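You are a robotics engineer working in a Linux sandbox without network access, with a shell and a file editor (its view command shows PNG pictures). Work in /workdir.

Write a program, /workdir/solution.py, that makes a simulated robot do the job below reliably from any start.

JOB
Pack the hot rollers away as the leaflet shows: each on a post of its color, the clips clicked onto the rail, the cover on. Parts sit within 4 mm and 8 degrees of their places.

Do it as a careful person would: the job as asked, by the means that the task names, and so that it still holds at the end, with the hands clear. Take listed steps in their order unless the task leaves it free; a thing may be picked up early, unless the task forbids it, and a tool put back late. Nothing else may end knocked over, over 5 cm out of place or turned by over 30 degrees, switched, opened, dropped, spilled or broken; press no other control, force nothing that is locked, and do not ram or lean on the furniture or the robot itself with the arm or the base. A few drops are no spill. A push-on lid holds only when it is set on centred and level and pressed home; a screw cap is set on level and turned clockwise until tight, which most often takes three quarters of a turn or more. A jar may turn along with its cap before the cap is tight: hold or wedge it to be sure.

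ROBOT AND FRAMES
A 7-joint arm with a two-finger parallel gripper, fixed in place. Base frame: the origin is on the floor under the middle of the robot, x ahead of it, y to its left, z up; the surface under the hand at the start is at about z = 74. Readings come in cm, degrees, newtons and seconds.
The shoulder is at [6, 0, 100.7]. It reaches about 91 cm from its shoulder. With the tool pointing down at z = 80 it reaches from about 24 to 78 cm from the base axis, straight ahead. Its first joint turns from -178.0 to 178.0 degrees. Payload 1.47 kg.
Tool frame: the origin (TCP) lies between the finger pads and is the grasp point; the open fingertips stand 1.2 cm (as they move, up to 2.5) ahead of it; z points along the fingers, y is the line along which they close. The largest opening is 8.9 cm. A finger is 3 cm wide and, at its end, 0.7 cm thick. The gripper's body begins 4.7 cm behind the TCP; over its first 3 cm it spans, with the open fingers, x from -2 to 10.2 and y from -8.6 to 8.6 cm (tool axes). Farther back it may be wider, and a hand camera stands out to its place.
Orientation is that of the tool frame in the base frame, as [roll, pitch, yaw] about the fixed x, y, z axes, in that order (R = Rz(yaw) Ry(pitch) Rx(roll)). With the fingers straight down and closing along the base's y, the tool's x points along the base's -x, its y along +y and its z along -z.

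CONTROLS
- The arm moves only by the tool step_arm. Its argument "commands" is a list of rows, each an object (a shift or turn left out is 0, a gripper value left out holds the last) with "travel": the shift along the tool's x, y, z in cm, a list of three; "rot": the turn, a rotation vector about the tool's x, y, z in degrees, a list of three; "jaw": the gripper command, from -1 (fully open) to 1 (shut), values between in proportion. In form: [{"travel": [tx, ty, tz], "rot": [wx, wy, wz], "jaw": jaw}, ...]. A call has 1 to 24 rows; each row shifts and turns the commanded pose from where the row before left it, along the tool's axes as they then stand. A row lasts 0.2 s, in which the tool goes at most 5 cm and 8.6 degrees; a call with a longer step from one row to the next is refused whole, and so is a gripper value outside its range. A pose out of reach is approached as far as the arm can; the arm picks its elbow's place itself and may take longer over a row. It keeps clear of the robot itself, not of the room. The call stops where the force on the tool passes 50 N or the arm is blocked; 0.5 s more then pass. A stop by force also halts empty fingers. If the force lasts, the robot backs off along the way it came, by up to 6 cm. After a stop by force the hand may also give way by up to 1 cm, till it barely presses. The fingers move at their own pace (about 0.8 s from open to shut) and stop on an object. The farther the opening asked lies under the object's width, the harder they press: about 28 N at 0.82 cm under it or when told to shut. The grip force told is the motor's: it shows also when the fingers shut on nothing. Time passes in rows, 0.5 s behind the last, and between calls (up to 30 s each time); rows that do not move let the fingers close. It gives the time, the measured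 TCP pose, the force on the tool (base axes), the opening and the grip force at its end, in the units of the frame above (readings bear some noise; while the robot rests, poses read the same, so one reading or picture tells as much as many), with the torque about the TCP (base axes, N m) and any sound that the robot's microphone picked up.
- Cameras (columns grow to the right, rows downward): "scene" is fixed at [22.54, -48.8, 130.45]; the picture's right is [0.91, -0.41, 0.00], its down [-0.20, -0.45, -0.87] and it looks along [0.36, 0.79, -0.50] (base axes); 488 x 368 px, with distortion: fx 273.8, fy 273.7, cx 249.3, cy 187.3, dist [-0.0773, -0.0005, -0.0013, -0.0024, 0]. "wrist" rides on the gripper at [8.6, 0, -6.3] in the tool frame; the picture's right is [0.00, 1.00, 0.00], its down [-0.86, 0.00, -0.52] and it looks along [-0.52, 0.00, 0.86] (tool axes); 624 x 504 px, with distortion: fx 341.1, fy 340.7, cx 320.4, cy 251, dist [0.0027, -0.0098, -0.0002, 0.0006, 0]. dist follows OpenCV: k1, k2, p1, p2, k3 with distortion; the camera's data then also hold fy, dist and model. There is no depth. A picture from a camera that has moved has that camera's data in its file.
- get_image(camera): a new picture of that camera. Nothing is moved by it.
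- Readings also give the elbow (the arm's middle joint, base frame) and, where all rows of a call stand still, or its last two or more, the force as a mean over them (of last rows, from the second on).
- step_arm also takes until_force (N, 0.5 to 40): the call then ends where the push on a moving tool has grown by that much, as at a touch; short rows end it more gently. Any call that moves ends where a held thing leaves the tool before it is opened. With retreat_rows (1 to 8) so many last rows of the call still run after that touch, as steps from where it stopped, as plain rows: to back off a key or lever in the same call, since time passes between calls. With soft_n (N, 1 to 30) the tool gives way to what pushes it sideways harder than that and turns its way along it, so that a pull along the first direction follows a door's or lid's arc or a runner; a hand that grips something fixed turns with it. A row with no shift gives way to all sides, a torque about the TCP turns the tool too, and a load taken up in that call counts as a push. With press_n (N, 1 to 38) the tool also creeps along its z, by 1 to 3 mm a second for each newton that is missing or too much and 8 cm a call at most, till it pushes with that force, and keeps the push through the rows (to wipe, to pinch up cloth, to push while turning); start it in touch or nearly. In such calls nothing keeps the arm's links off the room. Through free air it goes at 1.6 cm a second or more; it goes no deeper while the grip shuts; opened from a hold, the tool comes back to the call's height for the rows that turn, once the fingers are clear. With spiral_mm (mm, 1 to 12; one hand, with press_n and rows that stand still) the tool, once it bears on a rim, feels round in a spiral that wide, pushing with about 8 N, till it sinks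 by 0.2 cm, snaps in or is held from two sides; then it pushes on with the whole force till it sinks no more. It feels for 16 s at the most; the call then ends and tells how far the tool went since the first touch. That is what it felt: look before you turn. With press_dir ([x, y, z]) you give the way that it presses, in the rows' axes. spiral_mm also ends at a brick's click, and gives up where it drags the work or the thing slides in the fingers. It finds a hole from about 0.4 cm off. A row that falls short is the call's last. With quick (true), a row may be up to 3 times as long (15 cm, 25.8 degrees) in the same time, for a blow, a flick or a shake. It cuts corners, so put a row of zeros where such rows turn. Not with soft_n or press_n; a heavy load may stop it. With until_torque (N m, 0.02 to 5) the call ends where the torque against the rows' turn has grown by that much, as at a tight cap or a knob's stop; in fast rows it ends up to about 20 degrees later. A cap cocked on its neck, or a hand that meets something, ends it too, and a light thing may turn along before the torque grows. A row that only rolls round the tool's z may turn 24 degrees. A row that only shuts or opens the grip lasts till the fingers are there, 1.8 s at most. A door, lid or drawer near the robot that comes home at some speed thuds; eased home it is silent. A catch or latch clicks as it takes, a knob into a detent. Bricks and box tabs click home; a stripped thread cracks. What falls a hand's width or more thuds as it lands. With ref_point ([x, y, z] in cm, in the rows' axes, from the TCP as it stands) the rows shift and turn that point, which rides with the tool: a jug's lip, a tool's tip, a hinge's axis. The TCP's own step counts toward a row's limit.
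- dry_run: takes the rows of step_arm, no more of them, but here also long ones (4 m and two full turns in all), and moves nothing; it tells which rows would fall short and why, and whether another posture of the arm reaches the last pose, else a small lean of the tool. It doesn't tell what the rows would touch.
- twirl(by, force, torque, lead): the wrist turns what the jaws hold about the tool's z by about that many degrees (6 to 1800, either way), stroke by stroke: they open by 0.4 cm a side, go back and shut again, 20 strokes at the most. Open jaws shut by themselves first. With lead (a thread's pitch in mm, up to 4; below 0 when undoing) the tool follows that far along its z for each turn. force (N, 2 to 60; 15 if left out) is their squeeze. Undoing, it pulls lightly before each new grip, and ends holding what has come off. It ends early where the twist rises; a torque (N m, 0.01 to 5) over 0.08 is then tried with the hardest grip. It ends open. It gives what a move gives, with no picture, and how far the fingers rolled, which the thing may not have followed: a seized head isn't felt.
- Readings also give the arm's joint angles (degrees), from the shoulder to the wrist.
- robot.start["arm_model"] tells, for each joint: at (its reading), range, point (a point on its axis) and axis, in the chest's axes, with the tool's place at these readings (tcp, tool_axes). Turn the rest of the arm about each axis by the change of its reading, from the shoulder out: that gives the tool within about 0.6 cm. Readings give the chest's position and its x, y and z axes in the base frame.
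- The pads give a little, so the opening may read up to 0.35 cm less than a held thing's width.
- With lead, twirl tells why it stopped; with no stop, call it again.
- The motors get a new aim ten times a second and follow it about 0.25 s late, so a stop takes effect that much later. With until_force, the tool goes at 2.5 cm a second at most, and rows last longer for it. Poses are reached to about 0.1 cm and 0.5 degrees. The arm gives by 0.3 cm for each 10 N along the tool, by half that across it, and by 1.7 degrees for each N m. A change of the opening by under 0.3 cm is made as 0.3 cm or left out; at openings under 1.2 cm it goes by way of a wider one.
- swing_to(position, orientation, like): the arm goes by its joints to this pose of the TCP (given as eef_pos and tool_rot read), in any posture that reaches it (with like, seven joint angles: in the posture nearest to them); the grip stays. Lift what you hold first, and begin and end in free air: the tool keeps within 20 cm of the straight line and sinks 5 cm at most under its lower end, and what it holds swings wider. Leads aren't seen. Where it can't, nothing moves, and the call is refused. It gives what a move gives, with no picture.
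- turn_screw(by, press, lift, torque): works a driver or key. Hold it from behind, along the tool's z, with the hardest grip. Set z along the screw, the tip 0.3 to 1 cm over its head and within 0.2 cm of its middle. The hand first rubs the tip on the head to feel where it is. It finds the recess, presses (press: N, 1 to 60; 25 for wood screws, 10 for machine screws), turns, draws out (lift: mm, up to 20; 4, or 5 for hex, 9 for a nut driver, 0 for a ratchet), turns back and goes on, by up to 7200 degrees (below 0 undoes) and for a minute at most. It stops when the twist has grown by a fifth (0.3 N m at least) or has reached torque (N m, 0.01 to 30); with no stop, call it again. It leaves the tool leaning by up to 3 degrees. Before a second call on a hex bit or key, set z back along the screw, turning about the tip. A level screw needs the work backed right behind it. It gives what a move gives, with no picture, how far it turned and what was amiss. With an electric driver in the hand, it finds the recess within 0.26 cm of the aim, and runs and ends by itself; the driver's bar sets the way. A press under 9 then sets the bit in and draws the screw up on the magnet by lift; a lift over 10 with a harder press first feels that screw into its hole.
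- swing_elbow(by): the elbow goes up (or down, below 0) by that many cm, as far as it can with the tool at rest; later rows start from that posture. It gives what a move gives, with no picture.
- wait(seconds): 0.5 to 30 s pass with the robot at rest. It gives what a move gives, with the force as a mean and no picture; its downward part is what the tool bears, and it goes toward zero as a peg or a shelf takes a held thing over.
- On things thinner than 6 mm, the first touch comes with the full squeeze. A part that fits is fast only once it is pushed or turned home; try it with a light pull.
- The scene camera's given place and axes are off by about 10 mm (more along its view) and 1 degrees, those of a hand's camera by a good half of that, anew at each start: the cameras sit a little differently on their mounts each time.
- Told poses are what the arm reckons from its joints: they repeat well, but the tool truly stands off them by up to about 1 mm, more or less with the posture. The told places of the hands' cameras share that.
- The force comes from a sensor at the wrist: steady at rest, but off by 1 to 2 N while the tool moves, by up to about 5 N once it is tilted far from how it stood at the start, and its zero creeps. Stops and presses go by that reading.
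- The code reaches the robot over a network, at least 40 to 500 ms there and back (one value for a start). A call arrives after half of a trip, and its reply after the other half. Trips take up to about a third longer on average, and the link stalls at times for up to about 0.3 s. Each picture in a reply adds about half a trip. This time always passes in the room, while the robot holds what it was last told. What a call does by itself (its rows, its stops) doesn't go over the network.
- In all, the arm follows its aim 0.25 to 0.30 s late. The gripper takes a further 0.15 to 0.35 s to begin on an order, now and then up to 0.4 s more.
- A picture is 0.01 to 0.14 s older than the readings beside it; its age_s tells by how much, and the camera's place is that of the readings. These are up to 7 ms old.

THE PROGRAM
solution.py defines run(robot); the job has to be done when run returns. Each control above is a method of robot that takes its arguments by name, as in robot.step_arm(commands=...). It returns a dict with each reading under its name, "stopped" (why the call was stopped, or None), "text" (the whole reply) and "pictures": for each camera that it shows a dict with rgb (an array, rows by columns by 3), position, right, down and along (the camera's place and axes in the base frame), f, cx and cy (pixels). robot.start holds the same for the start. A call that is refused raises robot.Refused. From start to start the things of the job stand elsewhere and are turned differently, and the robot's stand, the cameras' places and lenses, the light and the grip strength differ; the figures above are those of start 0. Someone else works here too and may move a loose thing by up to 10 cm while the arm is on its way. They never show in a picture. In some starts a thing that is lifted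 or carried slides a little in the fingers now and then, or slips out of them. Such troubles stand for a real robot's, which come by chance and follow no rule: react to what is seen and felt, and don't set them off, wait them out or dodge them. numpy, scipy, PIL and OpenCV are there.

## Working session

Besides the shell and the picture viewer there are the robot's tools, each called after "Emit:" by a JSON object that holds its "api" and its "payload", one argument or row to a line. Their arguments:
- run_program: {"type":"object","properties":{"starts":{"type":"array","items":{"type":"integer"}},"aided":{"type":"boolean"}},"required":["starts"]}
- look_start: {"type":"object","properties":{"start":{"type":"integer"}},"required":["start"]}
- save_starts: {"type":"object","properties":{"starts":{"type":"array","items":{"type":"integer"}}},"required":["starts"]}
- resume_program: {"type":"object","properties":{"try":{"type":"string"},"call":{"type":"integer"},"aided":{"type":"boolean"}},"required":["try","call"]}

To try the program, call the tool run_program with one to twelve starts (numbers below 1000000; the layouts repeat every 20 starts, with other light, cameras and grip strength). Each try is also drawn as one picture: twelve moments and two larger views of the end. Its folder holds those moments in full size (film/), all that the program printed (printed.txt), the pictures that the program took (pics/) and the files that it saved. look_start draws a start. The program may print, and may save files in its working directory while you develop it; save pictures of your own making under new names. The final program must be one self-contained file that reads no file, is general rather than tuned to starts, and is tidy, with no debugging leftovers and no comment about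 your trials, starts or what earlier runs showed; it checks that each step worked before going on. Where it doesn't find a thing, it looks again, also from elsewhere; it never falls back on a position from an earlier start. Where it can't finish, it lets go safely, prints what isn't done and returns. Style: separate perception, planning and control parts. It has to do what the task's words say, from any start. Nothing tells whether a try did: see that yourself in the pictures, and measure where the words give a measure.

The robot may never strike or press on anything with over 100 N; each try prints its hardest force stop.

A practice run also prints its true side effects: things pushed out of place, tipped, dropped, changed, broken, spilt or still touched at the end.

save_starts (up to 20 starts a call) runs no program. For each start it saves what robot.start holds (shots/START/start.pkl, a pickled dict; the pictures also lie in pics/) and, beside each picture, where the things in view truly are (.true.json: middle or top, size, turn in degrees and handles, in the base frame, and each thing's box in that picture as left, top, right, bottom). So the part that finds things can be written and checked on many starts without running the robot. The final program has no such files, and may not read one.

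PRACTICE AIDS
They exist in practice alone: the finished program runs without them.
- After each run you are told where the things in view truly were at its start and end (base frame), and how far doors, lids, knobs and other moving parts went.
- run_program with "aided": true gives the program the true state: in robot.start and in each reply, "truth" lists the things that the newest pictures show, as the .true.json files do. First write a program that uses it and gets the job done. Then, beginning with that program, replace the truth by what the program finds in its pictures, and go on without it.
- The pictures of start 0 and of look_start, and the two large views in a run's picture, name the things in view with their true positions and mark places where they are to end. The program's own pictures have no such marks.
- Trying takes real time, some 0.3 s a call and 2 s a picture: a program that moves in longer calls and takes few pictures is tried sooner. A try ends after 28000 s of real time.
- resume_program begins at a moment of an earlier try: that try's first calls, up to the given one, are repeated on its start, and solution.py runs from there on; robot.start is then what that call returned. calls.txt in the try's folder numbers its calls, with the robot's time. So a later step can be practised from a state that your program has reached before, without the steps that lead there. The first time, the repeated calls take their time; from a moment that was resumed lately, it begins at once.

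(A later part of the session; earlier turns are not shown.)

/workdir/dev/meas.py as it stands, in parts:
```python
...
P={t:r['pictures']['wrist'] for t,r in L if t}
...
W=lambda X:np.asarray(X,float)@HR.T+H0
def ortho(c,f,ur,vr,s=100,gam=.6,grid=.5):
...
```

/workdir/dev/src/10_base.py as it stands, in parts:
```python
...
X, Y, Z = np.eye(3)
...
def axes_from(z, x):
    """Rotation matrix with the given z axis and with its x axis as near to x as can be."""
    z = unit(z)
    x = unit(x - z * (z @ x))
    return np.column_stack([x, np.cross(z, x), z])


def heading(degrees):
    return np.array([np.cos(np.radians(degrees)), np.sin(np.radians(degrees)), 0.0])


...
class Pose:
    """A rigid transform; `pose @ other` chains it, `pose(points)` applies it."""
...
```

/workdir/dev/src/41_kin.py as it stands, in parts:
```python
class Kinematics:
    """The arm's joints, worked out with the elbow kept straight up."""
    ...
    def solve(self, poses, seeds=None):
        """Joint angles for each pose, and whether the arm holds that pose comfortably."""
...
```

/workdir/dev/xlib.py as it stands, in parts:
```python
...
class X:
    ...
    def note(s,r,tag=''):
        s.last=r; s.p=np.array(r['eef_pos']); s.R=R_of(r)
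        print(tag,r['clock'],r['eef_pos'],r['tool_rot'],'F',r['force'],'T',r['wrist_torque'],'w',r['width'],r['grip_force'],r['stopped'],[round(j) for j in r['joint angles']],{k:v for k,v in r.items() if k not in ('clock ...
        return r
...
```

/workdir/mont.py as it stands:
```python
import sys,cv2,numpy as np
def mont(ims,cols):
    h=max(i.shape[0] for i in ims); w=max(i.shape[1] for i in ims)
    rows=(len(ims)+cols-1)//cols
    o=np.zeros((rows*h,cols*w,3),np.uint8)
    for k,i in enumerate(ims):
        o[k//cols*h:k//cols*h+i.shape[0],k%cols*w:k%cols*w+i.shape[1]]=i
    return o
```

Emit:
{"api": "run_program", "payload": {
  "starts": [2],
  "aided": true
}}

```text
start 2: the program ran to its end; ended at 61 s after 38 calls; force stops 1, the hardest at 88 N; side effects: none; picture: runs/007_start2/film.png
truly, at the start (base frame, cm): large purple roller middle [54.0, -56.3, 78.0], turned 165.0 degrees; large purple roller middle [50.6, -48.3, 78.0], turned -96.0 degrees; medium teal roller middle [37.4, -41.9, 78.0], turned -132.0 degrees; medium teal roller middle [45.2, -40.7, 78.0], turned -86.0 degrees; small pink roller middle [25.1, -48.6, 78.0], turned 69.0 degrees; small pink roller middle [30.2, -30.9, 78.0], turned -110.0 degrees; small pink roller middle [57.9, -44.7, 78.0], turned -102.0 degrees; clear cover middle [44.3, 14.9, 79.8], turned 180.0 degrees; claw clip middle [28.7, -15.7, 75.8], turned 32.0 degrees; claw clip middle [26.6, -59.2, 75.3], turned -91.0 degrees; claw clip middle [31.6, -55.4, 75.8], turned -152.0 degrees; claw clip middle [47.1, -56.2, 75.8], turned -45.0 degrees; claw clip middle [32.1, -47.0, 75.8], turned 154.0 degrees; claw clip middle [24.7, -33.9, 75.8], turned 145.0 degrees; claw clip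 middle [27.3, -22.1, 75.8], turned 94.0 degrees; roller heater middle [44.0, -19.0, 79.1], turned -90.0 degrees
truly, at the end (base frame, cm): large purple roller middle [54.0, -56.4, 78.0], turned 165.0 degrees; large purple roller middle [50.6, -48.4, 78.0], turned -96.0 degrees; medium teal roller middle [37.4, -42.0, 78.0], turned -132.0 degrees; medium teal roller middle [45.2, -40.8, 78.0], turned -86.0 degrees; small pink roller middle [25.1, -48.7, 78.0], turned 69.0 degrees; small pink roller middle [30.2, -31.0, 78.0], turned -110.0 degrees; small pink roller middle [57.9, -44.8, 78.0], turned -102.0 degrees; clear cover middle [44.3, -19.4, 84.7], turned 90.0 degrees; claw clip middle [28.7, -15.8, 75.8], turned 30.0 degrees; claw clip middle [26.6, -59.3, 75.3], turned -90.0 degrees; claw clip middle [31.7, -55.5, 75.8], turned -150.0 degrees; claw clip middle [47.2, -56.3, 75.8], turned -47.0 degrees; claw clip middle [32.1, -47.1, 75.8], turned 156.0 degrees; claw clip middle [24.7, -34.0, 75.8], turned 146.0 degrees; claw clip middle [27.3, -22.2, 75.8], turned 94.0 degrees; roller heater middle [44.2, -21.0, 79.1], turned -88.0 degrees
swing dt 2.2 dq [-1.2 -0.1  0.8 -0.   0.6 -0.  -0.6] err [0.03 0.22] None
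swing dt 4.2 dq [ 1.2  0.  -0.8 -0.  -0.5  0.1  0.6] err [0.02 0.14] None
swing dt 1.1 dq [ 0.5  0.  -0.4  0.1 -0.2 -0.1  0.1] err [0.07 0.14] None
swing dt 0.9 dq [ 0.5  0.1 -0.3 -0.  -0.2 -0.1  0.2] err [0.02 0.14] None
swing dt 4.4 dq [-2.3  0.1  2.1 -0.1  0.6  0.1 -0.6] err [0.02 0.22] None
swing dt 1.6 dq [ 2.7  0.2 -2.3 -0.2 -0.8  0.1  0.6] err [0.06 0.3 ] None
swing dt 2.8 dq [-18.4  -3.4  -0.5   5.6   1.5  -2.6   6. ] err [14.79 25.26] the force on the tool passed its limit at 88 N (the readings are from after the stop); the commanded pose is now the measured one
swing dt 3.6 dq [ 6.9  0.1 -7.3 -0.1  0.7  0.  -0.7] err [0.03 0.14] None
swing dt 2.1 dq [-0.  -0.   0.1  0.1  0.  -0.1  0.1] err [0.03 0.  ] None
push [39.87, -8.22, 79.24] [-3.3, 8.5, 4.4] None
[('clear cover', None, None), ('roller heater', None, None)]
{'name': 'roller heater', 'centre': [44.2, -21.0, 79.1], 'size': [23.2, 19.2, 8.4], 'yaw': -88.0, 'tilt': 0, 'foot_top_z': [74.9, 83.3]}
swing dt 2.4 dq [-1.8 -0.1  1.7 -0.   0.3  0.  -0.3] err [0.14 0.17] None
w 1.6
[0.07, 0.18, -2.83] [-0.03, 0.0, 0.01]
swing dt 3.6 dq [ 0.3  0.1 -0.3 -0.1 -0.2  0.1  0.4] err [0.04 0.25] None
set [44.02, -18.97, 89.91] [-0.2, 1.4, -0.5] stopped in row 1: the force on the tool changed by as much as was asked; the commanded pose now lies on the row's line, as far along as the tool got None
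set [44.31, -19.14, 89.85] [-0.6, 0.7, 0.2] stopped in row 1: the force on the tool changed by as much as was asked; the commanded pose now lies on the row's line, as far along as the tool got None
pull [44.21, -19.08, 89.83] [-0.6, 1.2, 1.1] stopped in row 1: the force on the tool changed by as much as was asked; the commanded pose now lies on the row's line, as far along as the tool got None
set [44.26, -19.12, 89.84] [-0.5, 1.0, -0.5] stopped in row 1: the force on the tool changed by as much as was asked; the commanded pose now lies on the row's line, as far along as the tool got None
```

```bash
cd /workdir; ls runs/007_start2 runs/007_start2/film; head -12 runs/007_start2/log.txt | cut -c1-260; head -14 runs/007_start2/calls.txt | cut -c1-200
```

```text
runs/007_start2:
calls.txt
film
film.png
log.pkl
log.txt
pics
printed.txt
solution.py

runs/007_start2/film:
00_0s.png
01_6s.png
02_13s.png
03_21s.png
04_26s.png
05_33s.png
06_33s.png
07_40s.png
08_46s.png
09_52s.png
10_58s.png
11_61s.png
swing 2.2 [35.99, -12.0, 108.03] [179.8, 0.1, -170.0] F [-0.2, 0.0, -0.2] T [0.0, -0.04, 0.0] w 8.88 0.2 None [-23, -30, 1, 126, 1, 84, 148] {}
swing 6.4 [35.99, -11.99, 108.01] [179.9, 0.1, 0.0] F [-0.7, 0.0, -0.2] T [0.0, -0.11, 0.0] w 8.88 0.0 None [-21, -30, -1, 126, 0, 84, -21] {}
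swing 7.5 [36.0, -5.02, 103.93] [-179.9, 0.0, 10.1] F [-0.4, 0.3, -0.4] T [-0.05, -0.06, 0.0] w 8.88 0.0 None [-9, -34, 0, 136, 0, 79, -19] {}
swing 8.4 [36.01, -4.99, 102.98] [-180.0, 0.1, 10.1] F [-0.2, 0.3, 0.0] T [-0.05, -0.03, 0.01] w 8.88 0.1 None [-9, -34, 0, 138, 0, 77, -19] {}
swing 12.8 [35.98, -25.01, 99.99] [-180.0, -0.2, 160.1] F [-0.3, 0.0, -0.2] T [-0.01, -0.04, 0.0] w 8.88 0.1 None [-42, -16, 2, 128, 1, 68, 160] {}
swing 14.4 [36.06, -24.99, 99.98] [179.9, -0.2, -159.8] F [-0.1, 0.1, -0.2] T [-0.02, -0.03, 0.0] w 8.88 0.0 None [-37, -16, -2, 128, -1, 68, 121] {}
swing 17.2 [32.49, 37.14, 107.01] [-179.2, 1.4, -25.2] F [-0.7, -7.8, -1.3] T [0.37, 0.01, -0.21] w 8.8 0.1 the force on the tool passed its limit at 88 N (the readings are from after the stop); the commanded pose is now the measured one [54, -5, 0, 106, 2, 79
swing 20.8 [30.01, -45.03, 108.0] [180.0, 0.1, 0.1] F [-0.2, 0.1, -0.2] T [-0.01, -0.02, 0.0] w 8.61 0.0 None [-55, 6, -7, 91, 1, 83, -63] {'stops so far': '1, the hardest at 88 N'}
swing 22.9 [40.01, -4.47, 92.0] [-180.0, 0.0, 0.0] F [-0.2, 0.1, -0.1] T [-0.02, -0.04, 0.01] w 8.61 0.0 None [-8, -22, 0, 146, 0, 55, -8] {'stops so far': '1, the hardest at 88 N'}
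jaw 25.0 [40.02, -4.52, 92.01] [-179.9, 0.0, -0.1] F [-0.3, 0.0, 0.0] T [0.0, -0.05, 0.01] w 0.0 23.1 None [-8, -22, 0, 146, 0, 55, -8] {'mean force': [-0.24, 0.06, -0.1], 'stops so far': '1, the hardest at 88 N'}
go 26.4 [39.99, -4.48, 79.22] [-179.9, 0.1, -0.1] F [-0.2, -0.2, -0.3] T [0.02, -0.05, 0.0] w 0.0 22.5 None [-7, -3, 0, 155, 0, 29, -8] {'stops so far': '1, the hardest at 88 N'}
go 28.7 [39.87, -8.22, 79.24] [-179.8, 0.1, 0.2] F [-3.3, 8.5, 4.4] T [-0.08, -0.08, 0.02] w 0.0 23.0 None [-10, -2, -4, 154, 0, 29, -14] {'stops so far': '1, the hardest at 88 N'}
1 2.2 s swing_to
2 6.4 s swing_to
3 7.5 s swing_to
4 8.4 s swing_to
5 12.8 s swing_to
6 14.4 s swing_to
7 17.2 s swing_to
8 20.8 s swing_to
9 22.9 s swing_to
10 25.0 s step_arm
11 26.4 s step_arm
12 28.7 s step_arm
13 29.6 s step_arm
14 31.2 s step_arm
```

View /workdir/runs/007_start2/film.png

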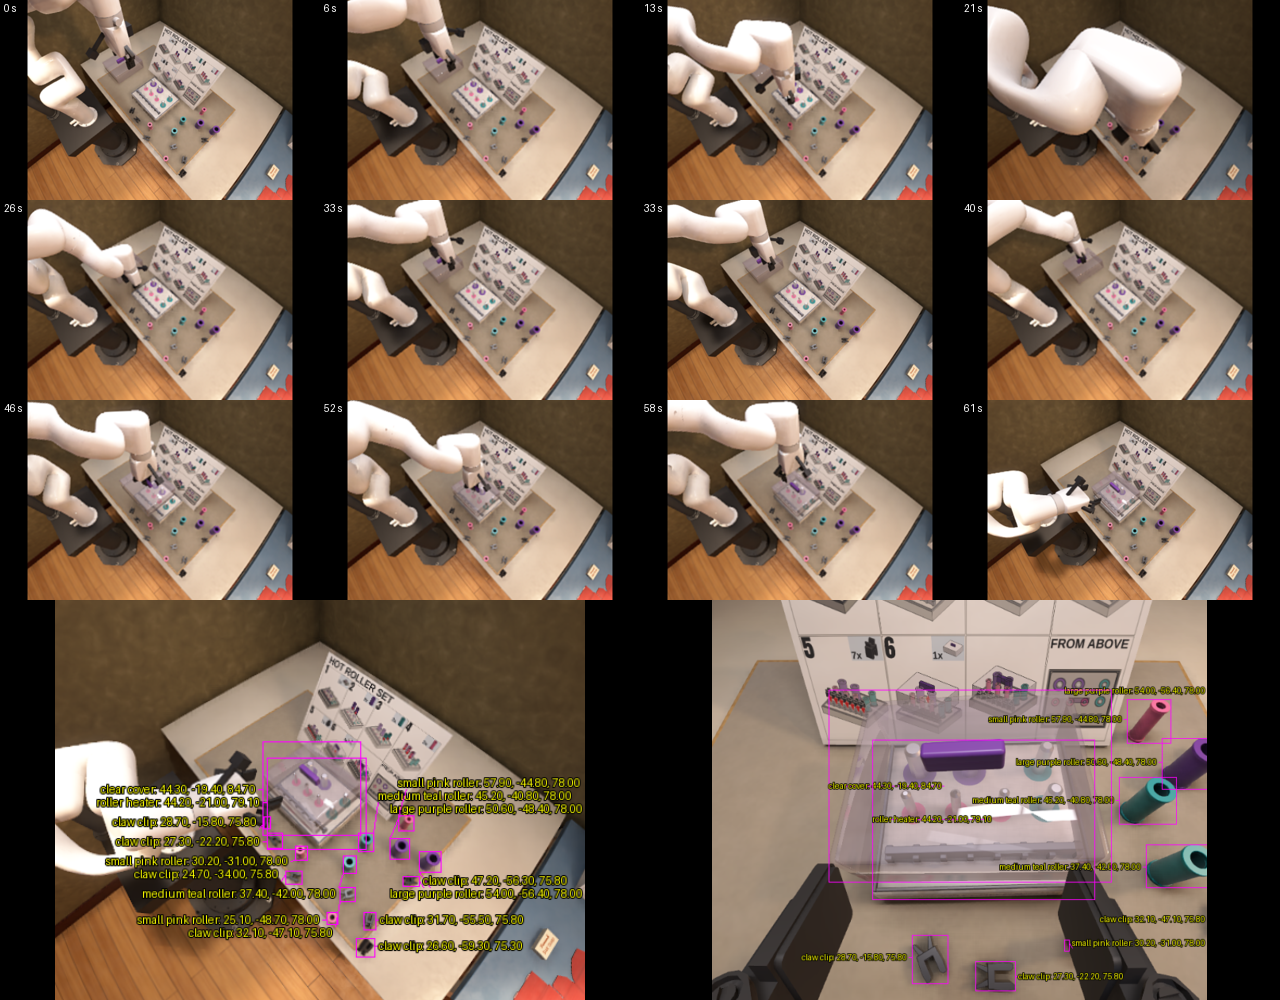

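```bash
cd /workdir
awk '/^14 /{f=1} /^15 /{f=0} f' truth.txt | cut -c1-90
cat > dev/e7.py <<'EOF'
def run(robot):
    sys.path.insert(0,'/workdir/dev')
    import xlib
    x=xlib.X(robot); K=Kinematics(robot.start)
    def swing(P,seed=None):
        q,g=K.solve([P],seed)
        r=robot.swing_to(position=list(map(float,P.p)),orientation=list(map(float,Rotation.from_matrix(P.R).as_euler('xyz',degrees=True))),like=list(map(float,q[0])))
        x.note(r,'swing')
    D=lambda a,p:Pose(axes_from(-Z,heading(a)),p)
    swing(D(0,[53.5,33,95]))
    x.jaw(0)
    for d in (1,2,3,3.6,4.2):
        z=83.3-d+2.5
        x.go([53.5,34.4,z]); r=x.go([53.5,37.5,z],step=.15,until_force=1.5); print(d,'thick %.2f'%(38.6-.75-r['eef_pos'][1]),r['eef_pos'],r['force'],r['wrist_torque'],bool(r['stopped']))
        x.go([53.5,34.4,z])
    x.go([53.5,34.4,95]); x.jaw(8.9)
    swing(D(70,[22,49,90]))
    r=x.go([22,49,112],step=.5,until_force=10); print(r['eef_pos'],r['force'],r['stopped'],r['elbow'])
    x.pic('scene')
    x.go([22,49,90])
EOF
(cat dev/src/10_base.py dev/src/41_kin.py; echo "import sys"; cat dev/e7.py) > solution.py
python -c "
import pickle,cv2,numpy as np
from mont import mont
ims=[]
for run,tags in (('005',['held','over','held2']),('006',['held','over','end']),('007',['g0','g2','g3'])):
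    L=pickle.load(open(f'runs/{run}_start2/log.pkl','rb')); P={t:r['pictures'].get('wrist') for t,r in L if t}
    ims+=[P[t]['rgb'][:,:,::-1] for t in tags]
cv2.imwrite('v/b.png',mont(ims,3))"
```

```text
14 [40.71, 22.02, 107.14] [180.0, 0.0, 180.0] [-0.02, 0.0, 100.71] [ 22.03  49.43 129.81] 
    large purple roller [65.3, 9.9, 78.0] [3.7, 3.5, 6.2] -179.0 0 [74.9, 81.1]
    large purple roller [59.3, 11.4, 78.0] [3.7, 3.5, 6.2] 46.0 0 [74.9, 81.1]
    medium teal roller [42.5, 29.3, 78.0] [3.0, 2.9, 6.2] -41.0 0 [74.9, 81.1]
    medium teal roller [38.7, 43.4, 78.0] [3.0, 2.9, 6.2] -179.0 0 [74.9, 81.1]
    small pink roller [54.4, 20.9, 78.0] [2.3, 2.2, 6.2] 12.0 0 [74.9, 81.1]
    small pink roller [45.9, 9.2, 78.0] [2.3, 2.2, 6.2] -147.0 0 [74.9, 81.1]
    small pink roller [35.6, 20.3, 78.0] [2.3, 2.2, 6.2] 34.0 0 [74.9, 81.1]
    clear cover [45.4, 77.3, 79.8] [21.6, 17.6, 9.8] -49.0 0 [74.9, 84.7]
    claw clip [41.4, 48.2, 75.8] [1.8, 2.3, 3.6] 17.0 90 [74.9, 76.7]
    claw clip [36.7, 9.8, 75.8] [1.8, 2.3, 3.6] -20.0 90 [74.9, 76.7]
    claw clip [41.4, 54.5, 75.8] [1.8, 2.3, 3.6] -162.0 90 [74.9, 76.7]
    claw clip [52.2, 31.7, 75.8] [1.8, 2.3, 3.6] 120.0 90 [74.9, 76.7]
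    claw clip [70.6, 14.0, 75.8] [1.8, 2.3, 3.6] -78.0 90 [74.9, 76.7]
    claw clip [66.0, 17.9, 75.8] [1.8, 2.3, 3.6] -63.0 90 [74.9, 76.7]
    claw clip [39.3, 14.5, 75.8] [1.8, 2.3, 3.6] -24.0 90 [74.9, 76.7]
    roller heater [54.0, 46.0, 79.1] [23.2, 19.2, 8.4] -90.0 0 [74.9, 83.3]
```

Emit:
{"api": "run_program", "payload": {
  "starts": [14],
  "aided": true
}}

```text
start 14: the program ran to its end; ended at 59 s after 24 calls; force stops 0; side effects: none; picture: runs/008_start14/film.png
truly, at the start (base frame, cm): large purple roller middle [65.3, 9.9, 78.0], turned -179.0 degrees; large purple roller middle [59.3, 11.4, 78.0], turned 46.0 degrees; medium teal roller middle [42.5, 29.3, 78.0], turned -41.0 degrees; medium teal roller middle [38.7, 43.4, 78.0], turned -179.0 degrees; small pink roller middle [54.4, 20.9, 78.0], turned 12.0 degrees; small pink roller middle [45.9, 9.2, 78.0], turned -147.0 degrees; small pink roller middle [35.6, 20.3, 78.0], turned 34.0 degrees; clear cover middle [45.4, 77.3, 79.8], turned -49.0 degrees; claw clip middle [41.4, 48.2, 75.8], turned 17.0 degrees; claw clip middle [36.7, 9.8, 75.8], turned -20.0 degrees; claw clip middle [41.4, 54.5, 75.8], turned -162.0 degrees; claw clip middle [52.2, 31.7, 75.8], turned 120.0 degrees; claw clip middle [70.6, 14.0, 75.8], turned -78.0 degrees; claw clip middle [66.0, 17.9, 75.8], turned -63.0 degrees; claw clip middle [39.3, 14.5, 75.8], turned -24.0 degrees; roller heater middle [54.0, 46.0, 79.1], turned -90.0 degrees
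truly, at the end (base frame, cm): large purple roller middle [65.3, 9.9, 78.0], turned -179.0 degrees; large purple roller middle [59.3, 11.4, 78.0], turned 46.0 degrees; medium teal roller middle [42.5, 29.3, 78.0], turned -41.0 degrees; medium teal roller middle [38.7, 43.4, 78.0], turned -179.0 degrees; small pink roller middle [54.4, 20.9, 78.0], turned 12.0 degrees; small pink roller middle [45.9, 9.2, 78.0], turned -147.0 degrees; small pink roller middle [35.6, 20.3, 78.0], turned 34.0 degrees; clear cover middle [45.4, 77.3, 79.8], turned -49.0 degrees; claw clip middle [41.4, 48.2, 75.8], turned 17.0 degrees; claw clip middle [41.4, 54.5, 75.8], turned -162.0 degrees; claw clip middle [52.2, 31.7, 75.8], turned 120.0 degrees; claw clip middle [70.6, 14.0, 75.8], turned -78.0 degrees; claw clip middle [66.0, 17.9, 75.8], turned -63.0 degrees; claw clip middle [39.3, 14.5, 75.8], turned -24.0 degrees; roller heater middle [54.0, 46.0, 79.1], turned -90.0 degrees; beige work board middle [60.0, 46.0, 74.4], turned -90.0 degrees
1 thick 1.32 [53.45, 36.53, 84.65] [-0.1, -0.4, 0.3] [-0.01, -0.01, 0.0] True
2 thick 1.32 [53.57, 36.53, 83.76] [-0.3, -0.5, 0.0] [0.01, -0.05, -0.01] True
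3 thick 1.33 [53.53, 36.52, 82.84] [-0.1, -0.3, -0.1] [-0.01, -0.04, -0.01] True
3.6 thick 1.32 [53.47, 36.53, 82.17] [0.0, -0.2, 0.4] [-0.04, -0.02, 0.0] True
4.2 thick 1.34 [53.52, 36.51, 81.58] [-0.1, -0.6, 0.3] [0.02, -0.07, 0.0] True
[21.97, 48.98, 111.96] [-0.2, 0.2, -0.4] None [9.31, 9.09, 128.8]
```

View /workdir/v/b.png

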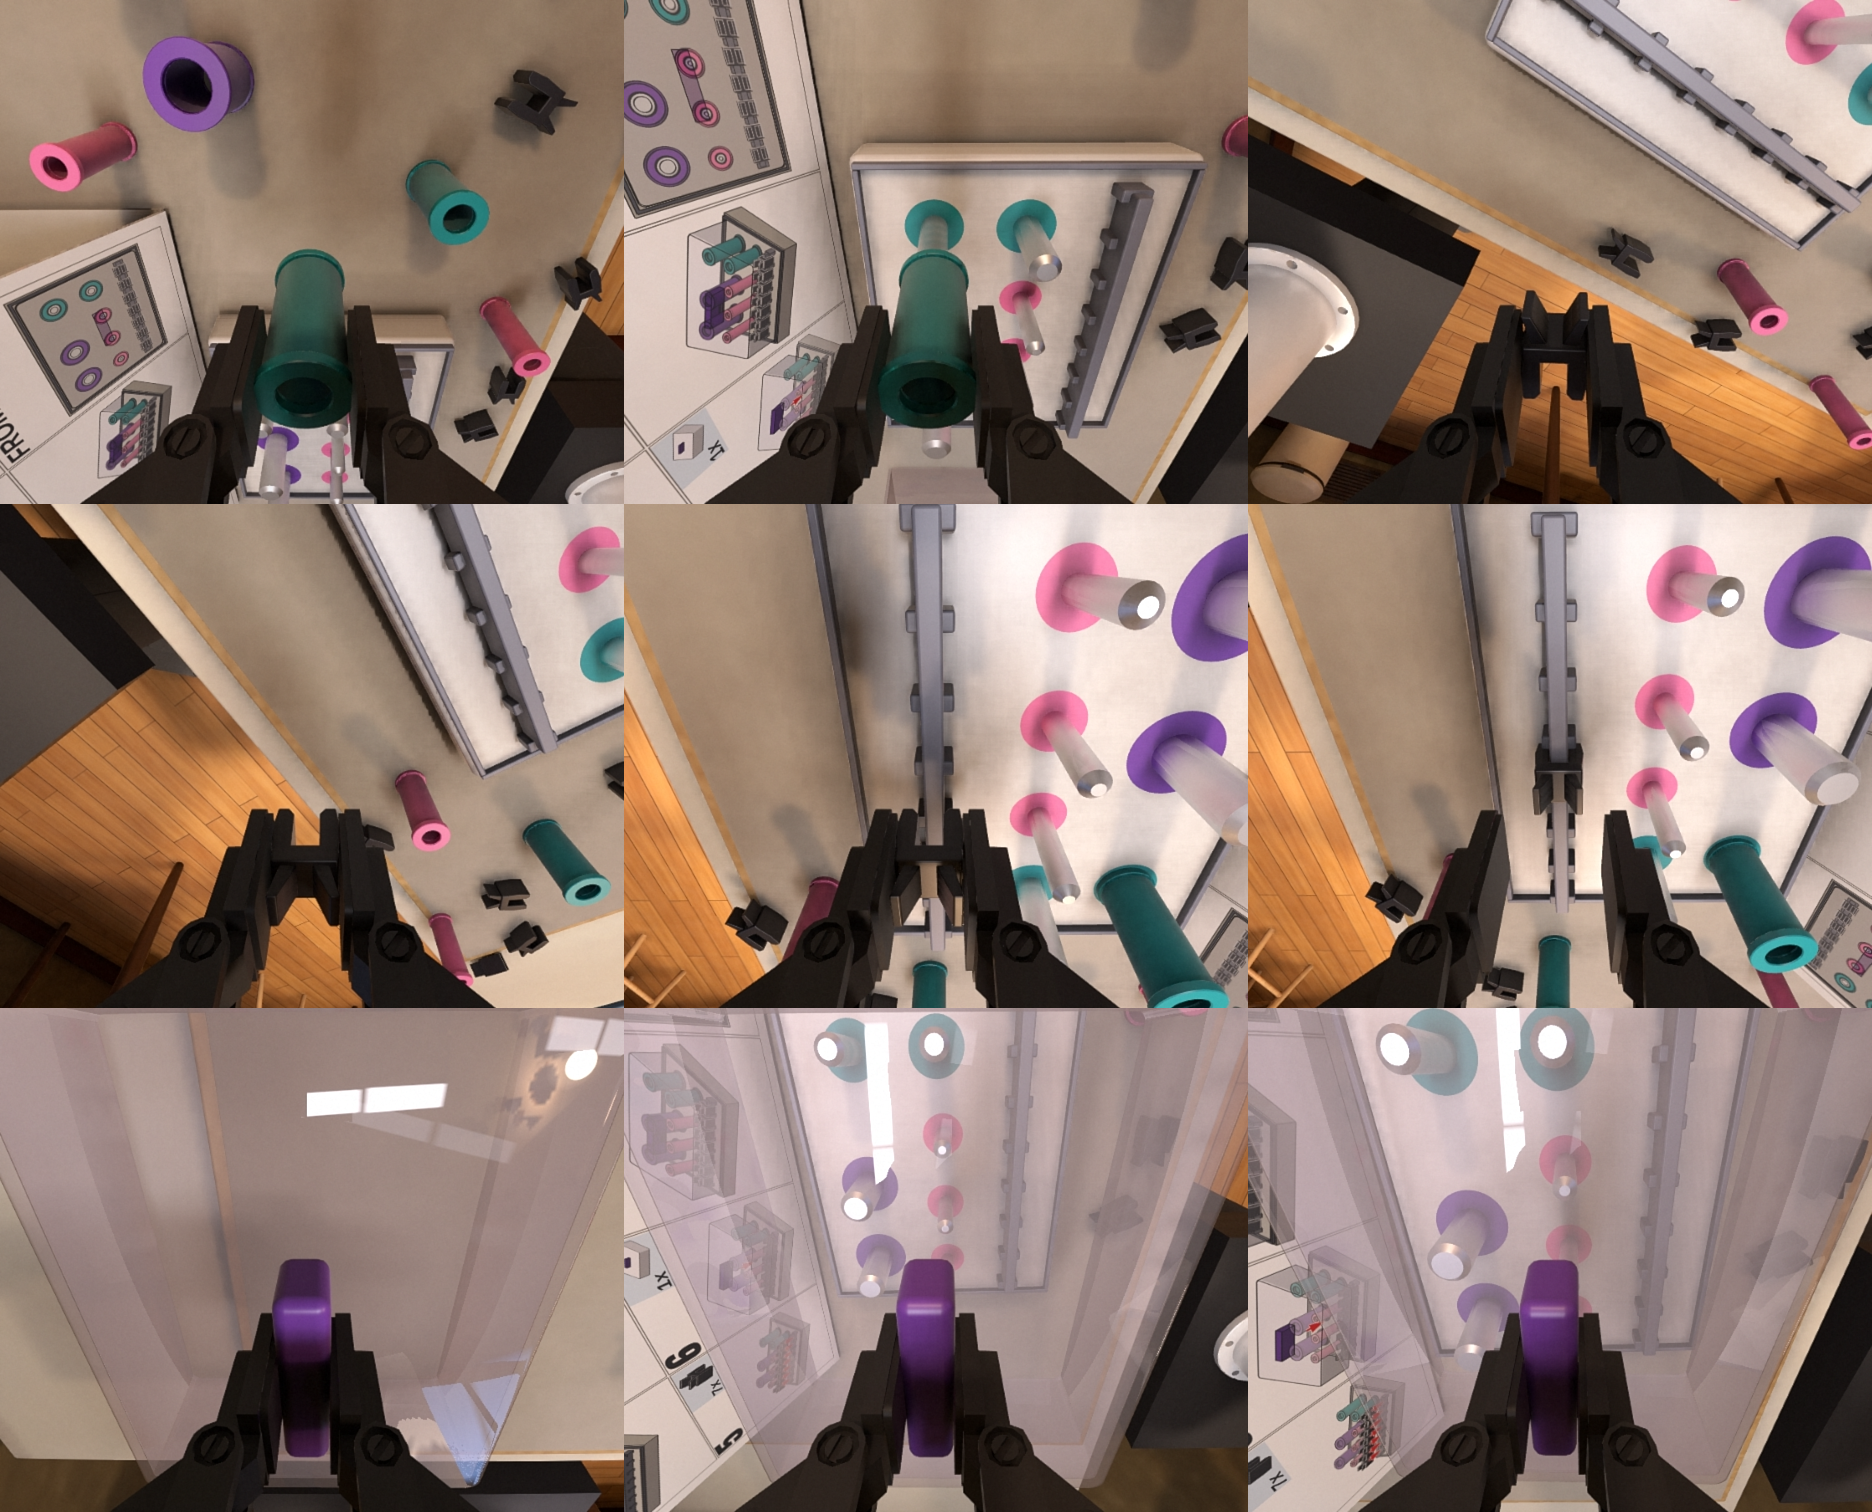

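```bash
cd /workdir; grep -E "stopped in" runs/008_start14/log.txt | cut -c1-130; python -c "
import pickle,glob,json
L=pickle.load(open('runs/008_start14/log.pkl','rb'))
print([t for t in L[-1][1]['truth'] if 'board' in t['name']])
seen={}
for f in glob.glob('shots/*/pics/*.true.json'):
    d=json.load(open(f)); d=d if isinstance(d,list) else d.get('things',d)
    for t in d:
        if isinstance(t,dict): seen.setdefault(t['name'],t)
for k,v in seen.items(): print({a:b for a,b in v.items() if a!='box'})
"; cat dev/meas.py | head -30; ls v
```

```text
go 12.3 [53.45, 36.53, 84.65] [-180.0, -0.2, -0.2] F [-0.1, -0.4, 0.3] T [-0.01, -0.01, 0.0] w 0.0 20.5 stopped in row 17: the for
go 18.8 [53.57, 36.53, 83.76] [-180.0, -0.2, -0.2] F [-0.3, -0.5, 0.0] T [0.01, -0.05, -0.01] w 0.0 20.1 stopped in row 16: the fo
go 25.3 [53.53, 36.52, 82.84] [-180.0, -0.2, -0.2] F [-0.1, -0.3, -0.1] T [-0.01, -0.04, -0.01] w 0.0 21.4 stopped in row 17: the 
go 31.8 [53.47, 36.53, 82.17] [-180.0, -0.2, -0.2] F [0.0, -0.2, 0.4] T [-0.04, -0.02, 0.0] w 0.0 20.7 stopped in row 16: the forc
go 38.3 [53.52, 36.51, 81.58] [-180.0, -0.2, -0.2] F [-0.1, -0.6, 0.3] T [0.02, -0.07, 0.0] w 0.0 20.4 stopped in row 16: the forc
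[]
{'name': 'large purple roller', 'centre': [39.0, 42.6, 78.0], 'size': [3.7, 3.5, 6.2], 'yaw': 160.0, 'tilt': 0, 'foot_top_z': [74.9, 81.1]}
{'name': 'medium teal roller', 'centre': [63.3, 3.5, 75.4], 'size': [3.0, 2.9, 6.2], 'yaw': 7.0, 'tilt': 90, 'foot_top_z': [73.4, 77.5]}
{'name': 'small pink roller', 'centre': [49.3, 7.4, 78.0], 'size': [2.3, 2.2, 6.2], 'yaw': -12.0, 'tilt': 0, 'foot_top_z': [74.9, 81.1]}
{'name': 'clear cover', 'centre': [42.0, 70.6, 79.8], 'size': [21.6, 17.6, 9.8], 'yaw': -92.0, 'tilt': 0, 'foot_top_z': [74.9, 84.7]}
{'name': 'claw clip', 'centre': [36.7, 49.8, 75.8], 'size': [1.8, 2.3, 3.6], 'yaw': 150.0, 'tilt': 90, 'foot_top_z': [74.9, 76.7]}
{'name': 'roller heater', 'centre': [59.0, 41.0, 79.1], 'size': [23.2, 19.2, 8.4], 'yaw': -90.0, 'tilt': 0, 'foot_top_z': [74.9, 83.3]}
{'name': 'red mailer left inner wall', 'centre': [63.3, -37.3, 74.1], 'handles': [[63.3, -35.3, 74.1]], 'moves': 'turns', 'axis': [1.0, 0.0, 0.0], 'pivot': [63.3, -40.0, 74.1], 'now': 0.0, 'shut_open': [90.0, 0.0]}
import sys,pickle,cv2,numpy as np
sys.path.insert(0,'dev'); sys.path.insert(0,'.')
from xlib import *
from mont import mont
from scipy.optimize import least_squares
L=pickle.load(open('runs/003_start2/log.pkl','rb'))
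P={t:r['pictures']['wrist'] for t,r in L if t}
cal=np.load('dev/cal2.npy')
def cam(c,d=cal):
    C=np.column_stack([c['right'],c['down'],c['along']]); U,_,V=np.linalg.svd(C); C=U@V
    return c['position']+C@d[:3], C@Rot.from_rotvec(d[3:6]).as_matrix()
def proj(c,X,d=cal):
    o,C=cam(c,d); q=(X-o)@C; x=q[...,0]/q[...,2]; y=q[...,1]/q[...,2]; k1,k2,p1,p2,_=c['dist']; r=x*x+y*y; g=1+k1*r+k2*r*r
    return np.stack([c['f']*(x*g+2*p1*x*y+p2*(r+2*x*x))+c['cx'],c['fy']*(y*g+p1*(r+2*y*y)+2*p2*x*y)+c['cy']],-1)
HR=Rot.from_euler('z',-90.1,degrees=True).as_matrix(); H0=np.array([44.02,-19,0.])
W=lambda X:np.asarray(X,float)@HR.T+H0
def ortho(c,f,ur,vr,s=100,gam=.6,grid=.5):
    u=np.arange(ur[0],ur[1],1/s); v=np.arange(vr[1],vr[0],-1/s); U,V=np.meshgrid(u,v); X=f(U,V); uv=proj(c,X).astype(np.float32)
    im=cv2.remap(c['rgb'][...,::-1],uv[...,0],uv[...,1],cv2.INTER_CUBIC); im=(255*(im/255.)**gam).astype(np.uint8)
    for a in np.arange(np.ceil(ur[0]/grid)*grid,ur[1],grid):
        for b in np.arange(np.ceil(vr[0]/grid)*grid,vr[1],grid):
            cv2.circle(im,(int(round((a-ur[0])*s)),int(round((vr[1]-b)*s))),1,(0,255,255),-1)
        cv2.putText(im,'%g'%a,(int((a-ur[0])*s)-8,12),0,.35,(0,0,255))
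    for b in np.arange(np.ceil(vr[0]/grid)*grid,vr[1],grid): cv2.putText(im,'%g'%b,(0,int((vr[1]-b)*s)+4),0,.35,(0,0,255))
    return im
a.png
a0.png
a1.png
a2.png
b.png
c.png
scene0.png
scene1.png
wrist0.png
wrist1.png
```

```bash
cd /workdir; cat > /tmp/m.py <<'EOF'
exec(open('dev/meas.py').read())
def o(t,z,ur,vr,s,g): return ortho(P[t],lambda U,V:W(np.stack([U,V,0*U+z],-1)),ur,vr,s=s,gam=.8,grid=g)
a=mont([o('k0',74.9,(-65,-15),(-28,36),10,5),o('r0',74.9,(15,65),(-28,36),10,5),o('r1',74.9,(15,65),(-28,36),10,5)],3)
b=mont([o('h0',78.9,(7,13),(-11,-5),83,.5),o('h0',78.9,(-13,-7),(5,11),83,.5),o('h0',80.65,(6,12),(-9,-3),83,.5)],3)
cv2.imwrite('v/a.png',mont([a,b],1))
EOF
python /tmp/m.py
```

```text
(no output)
```

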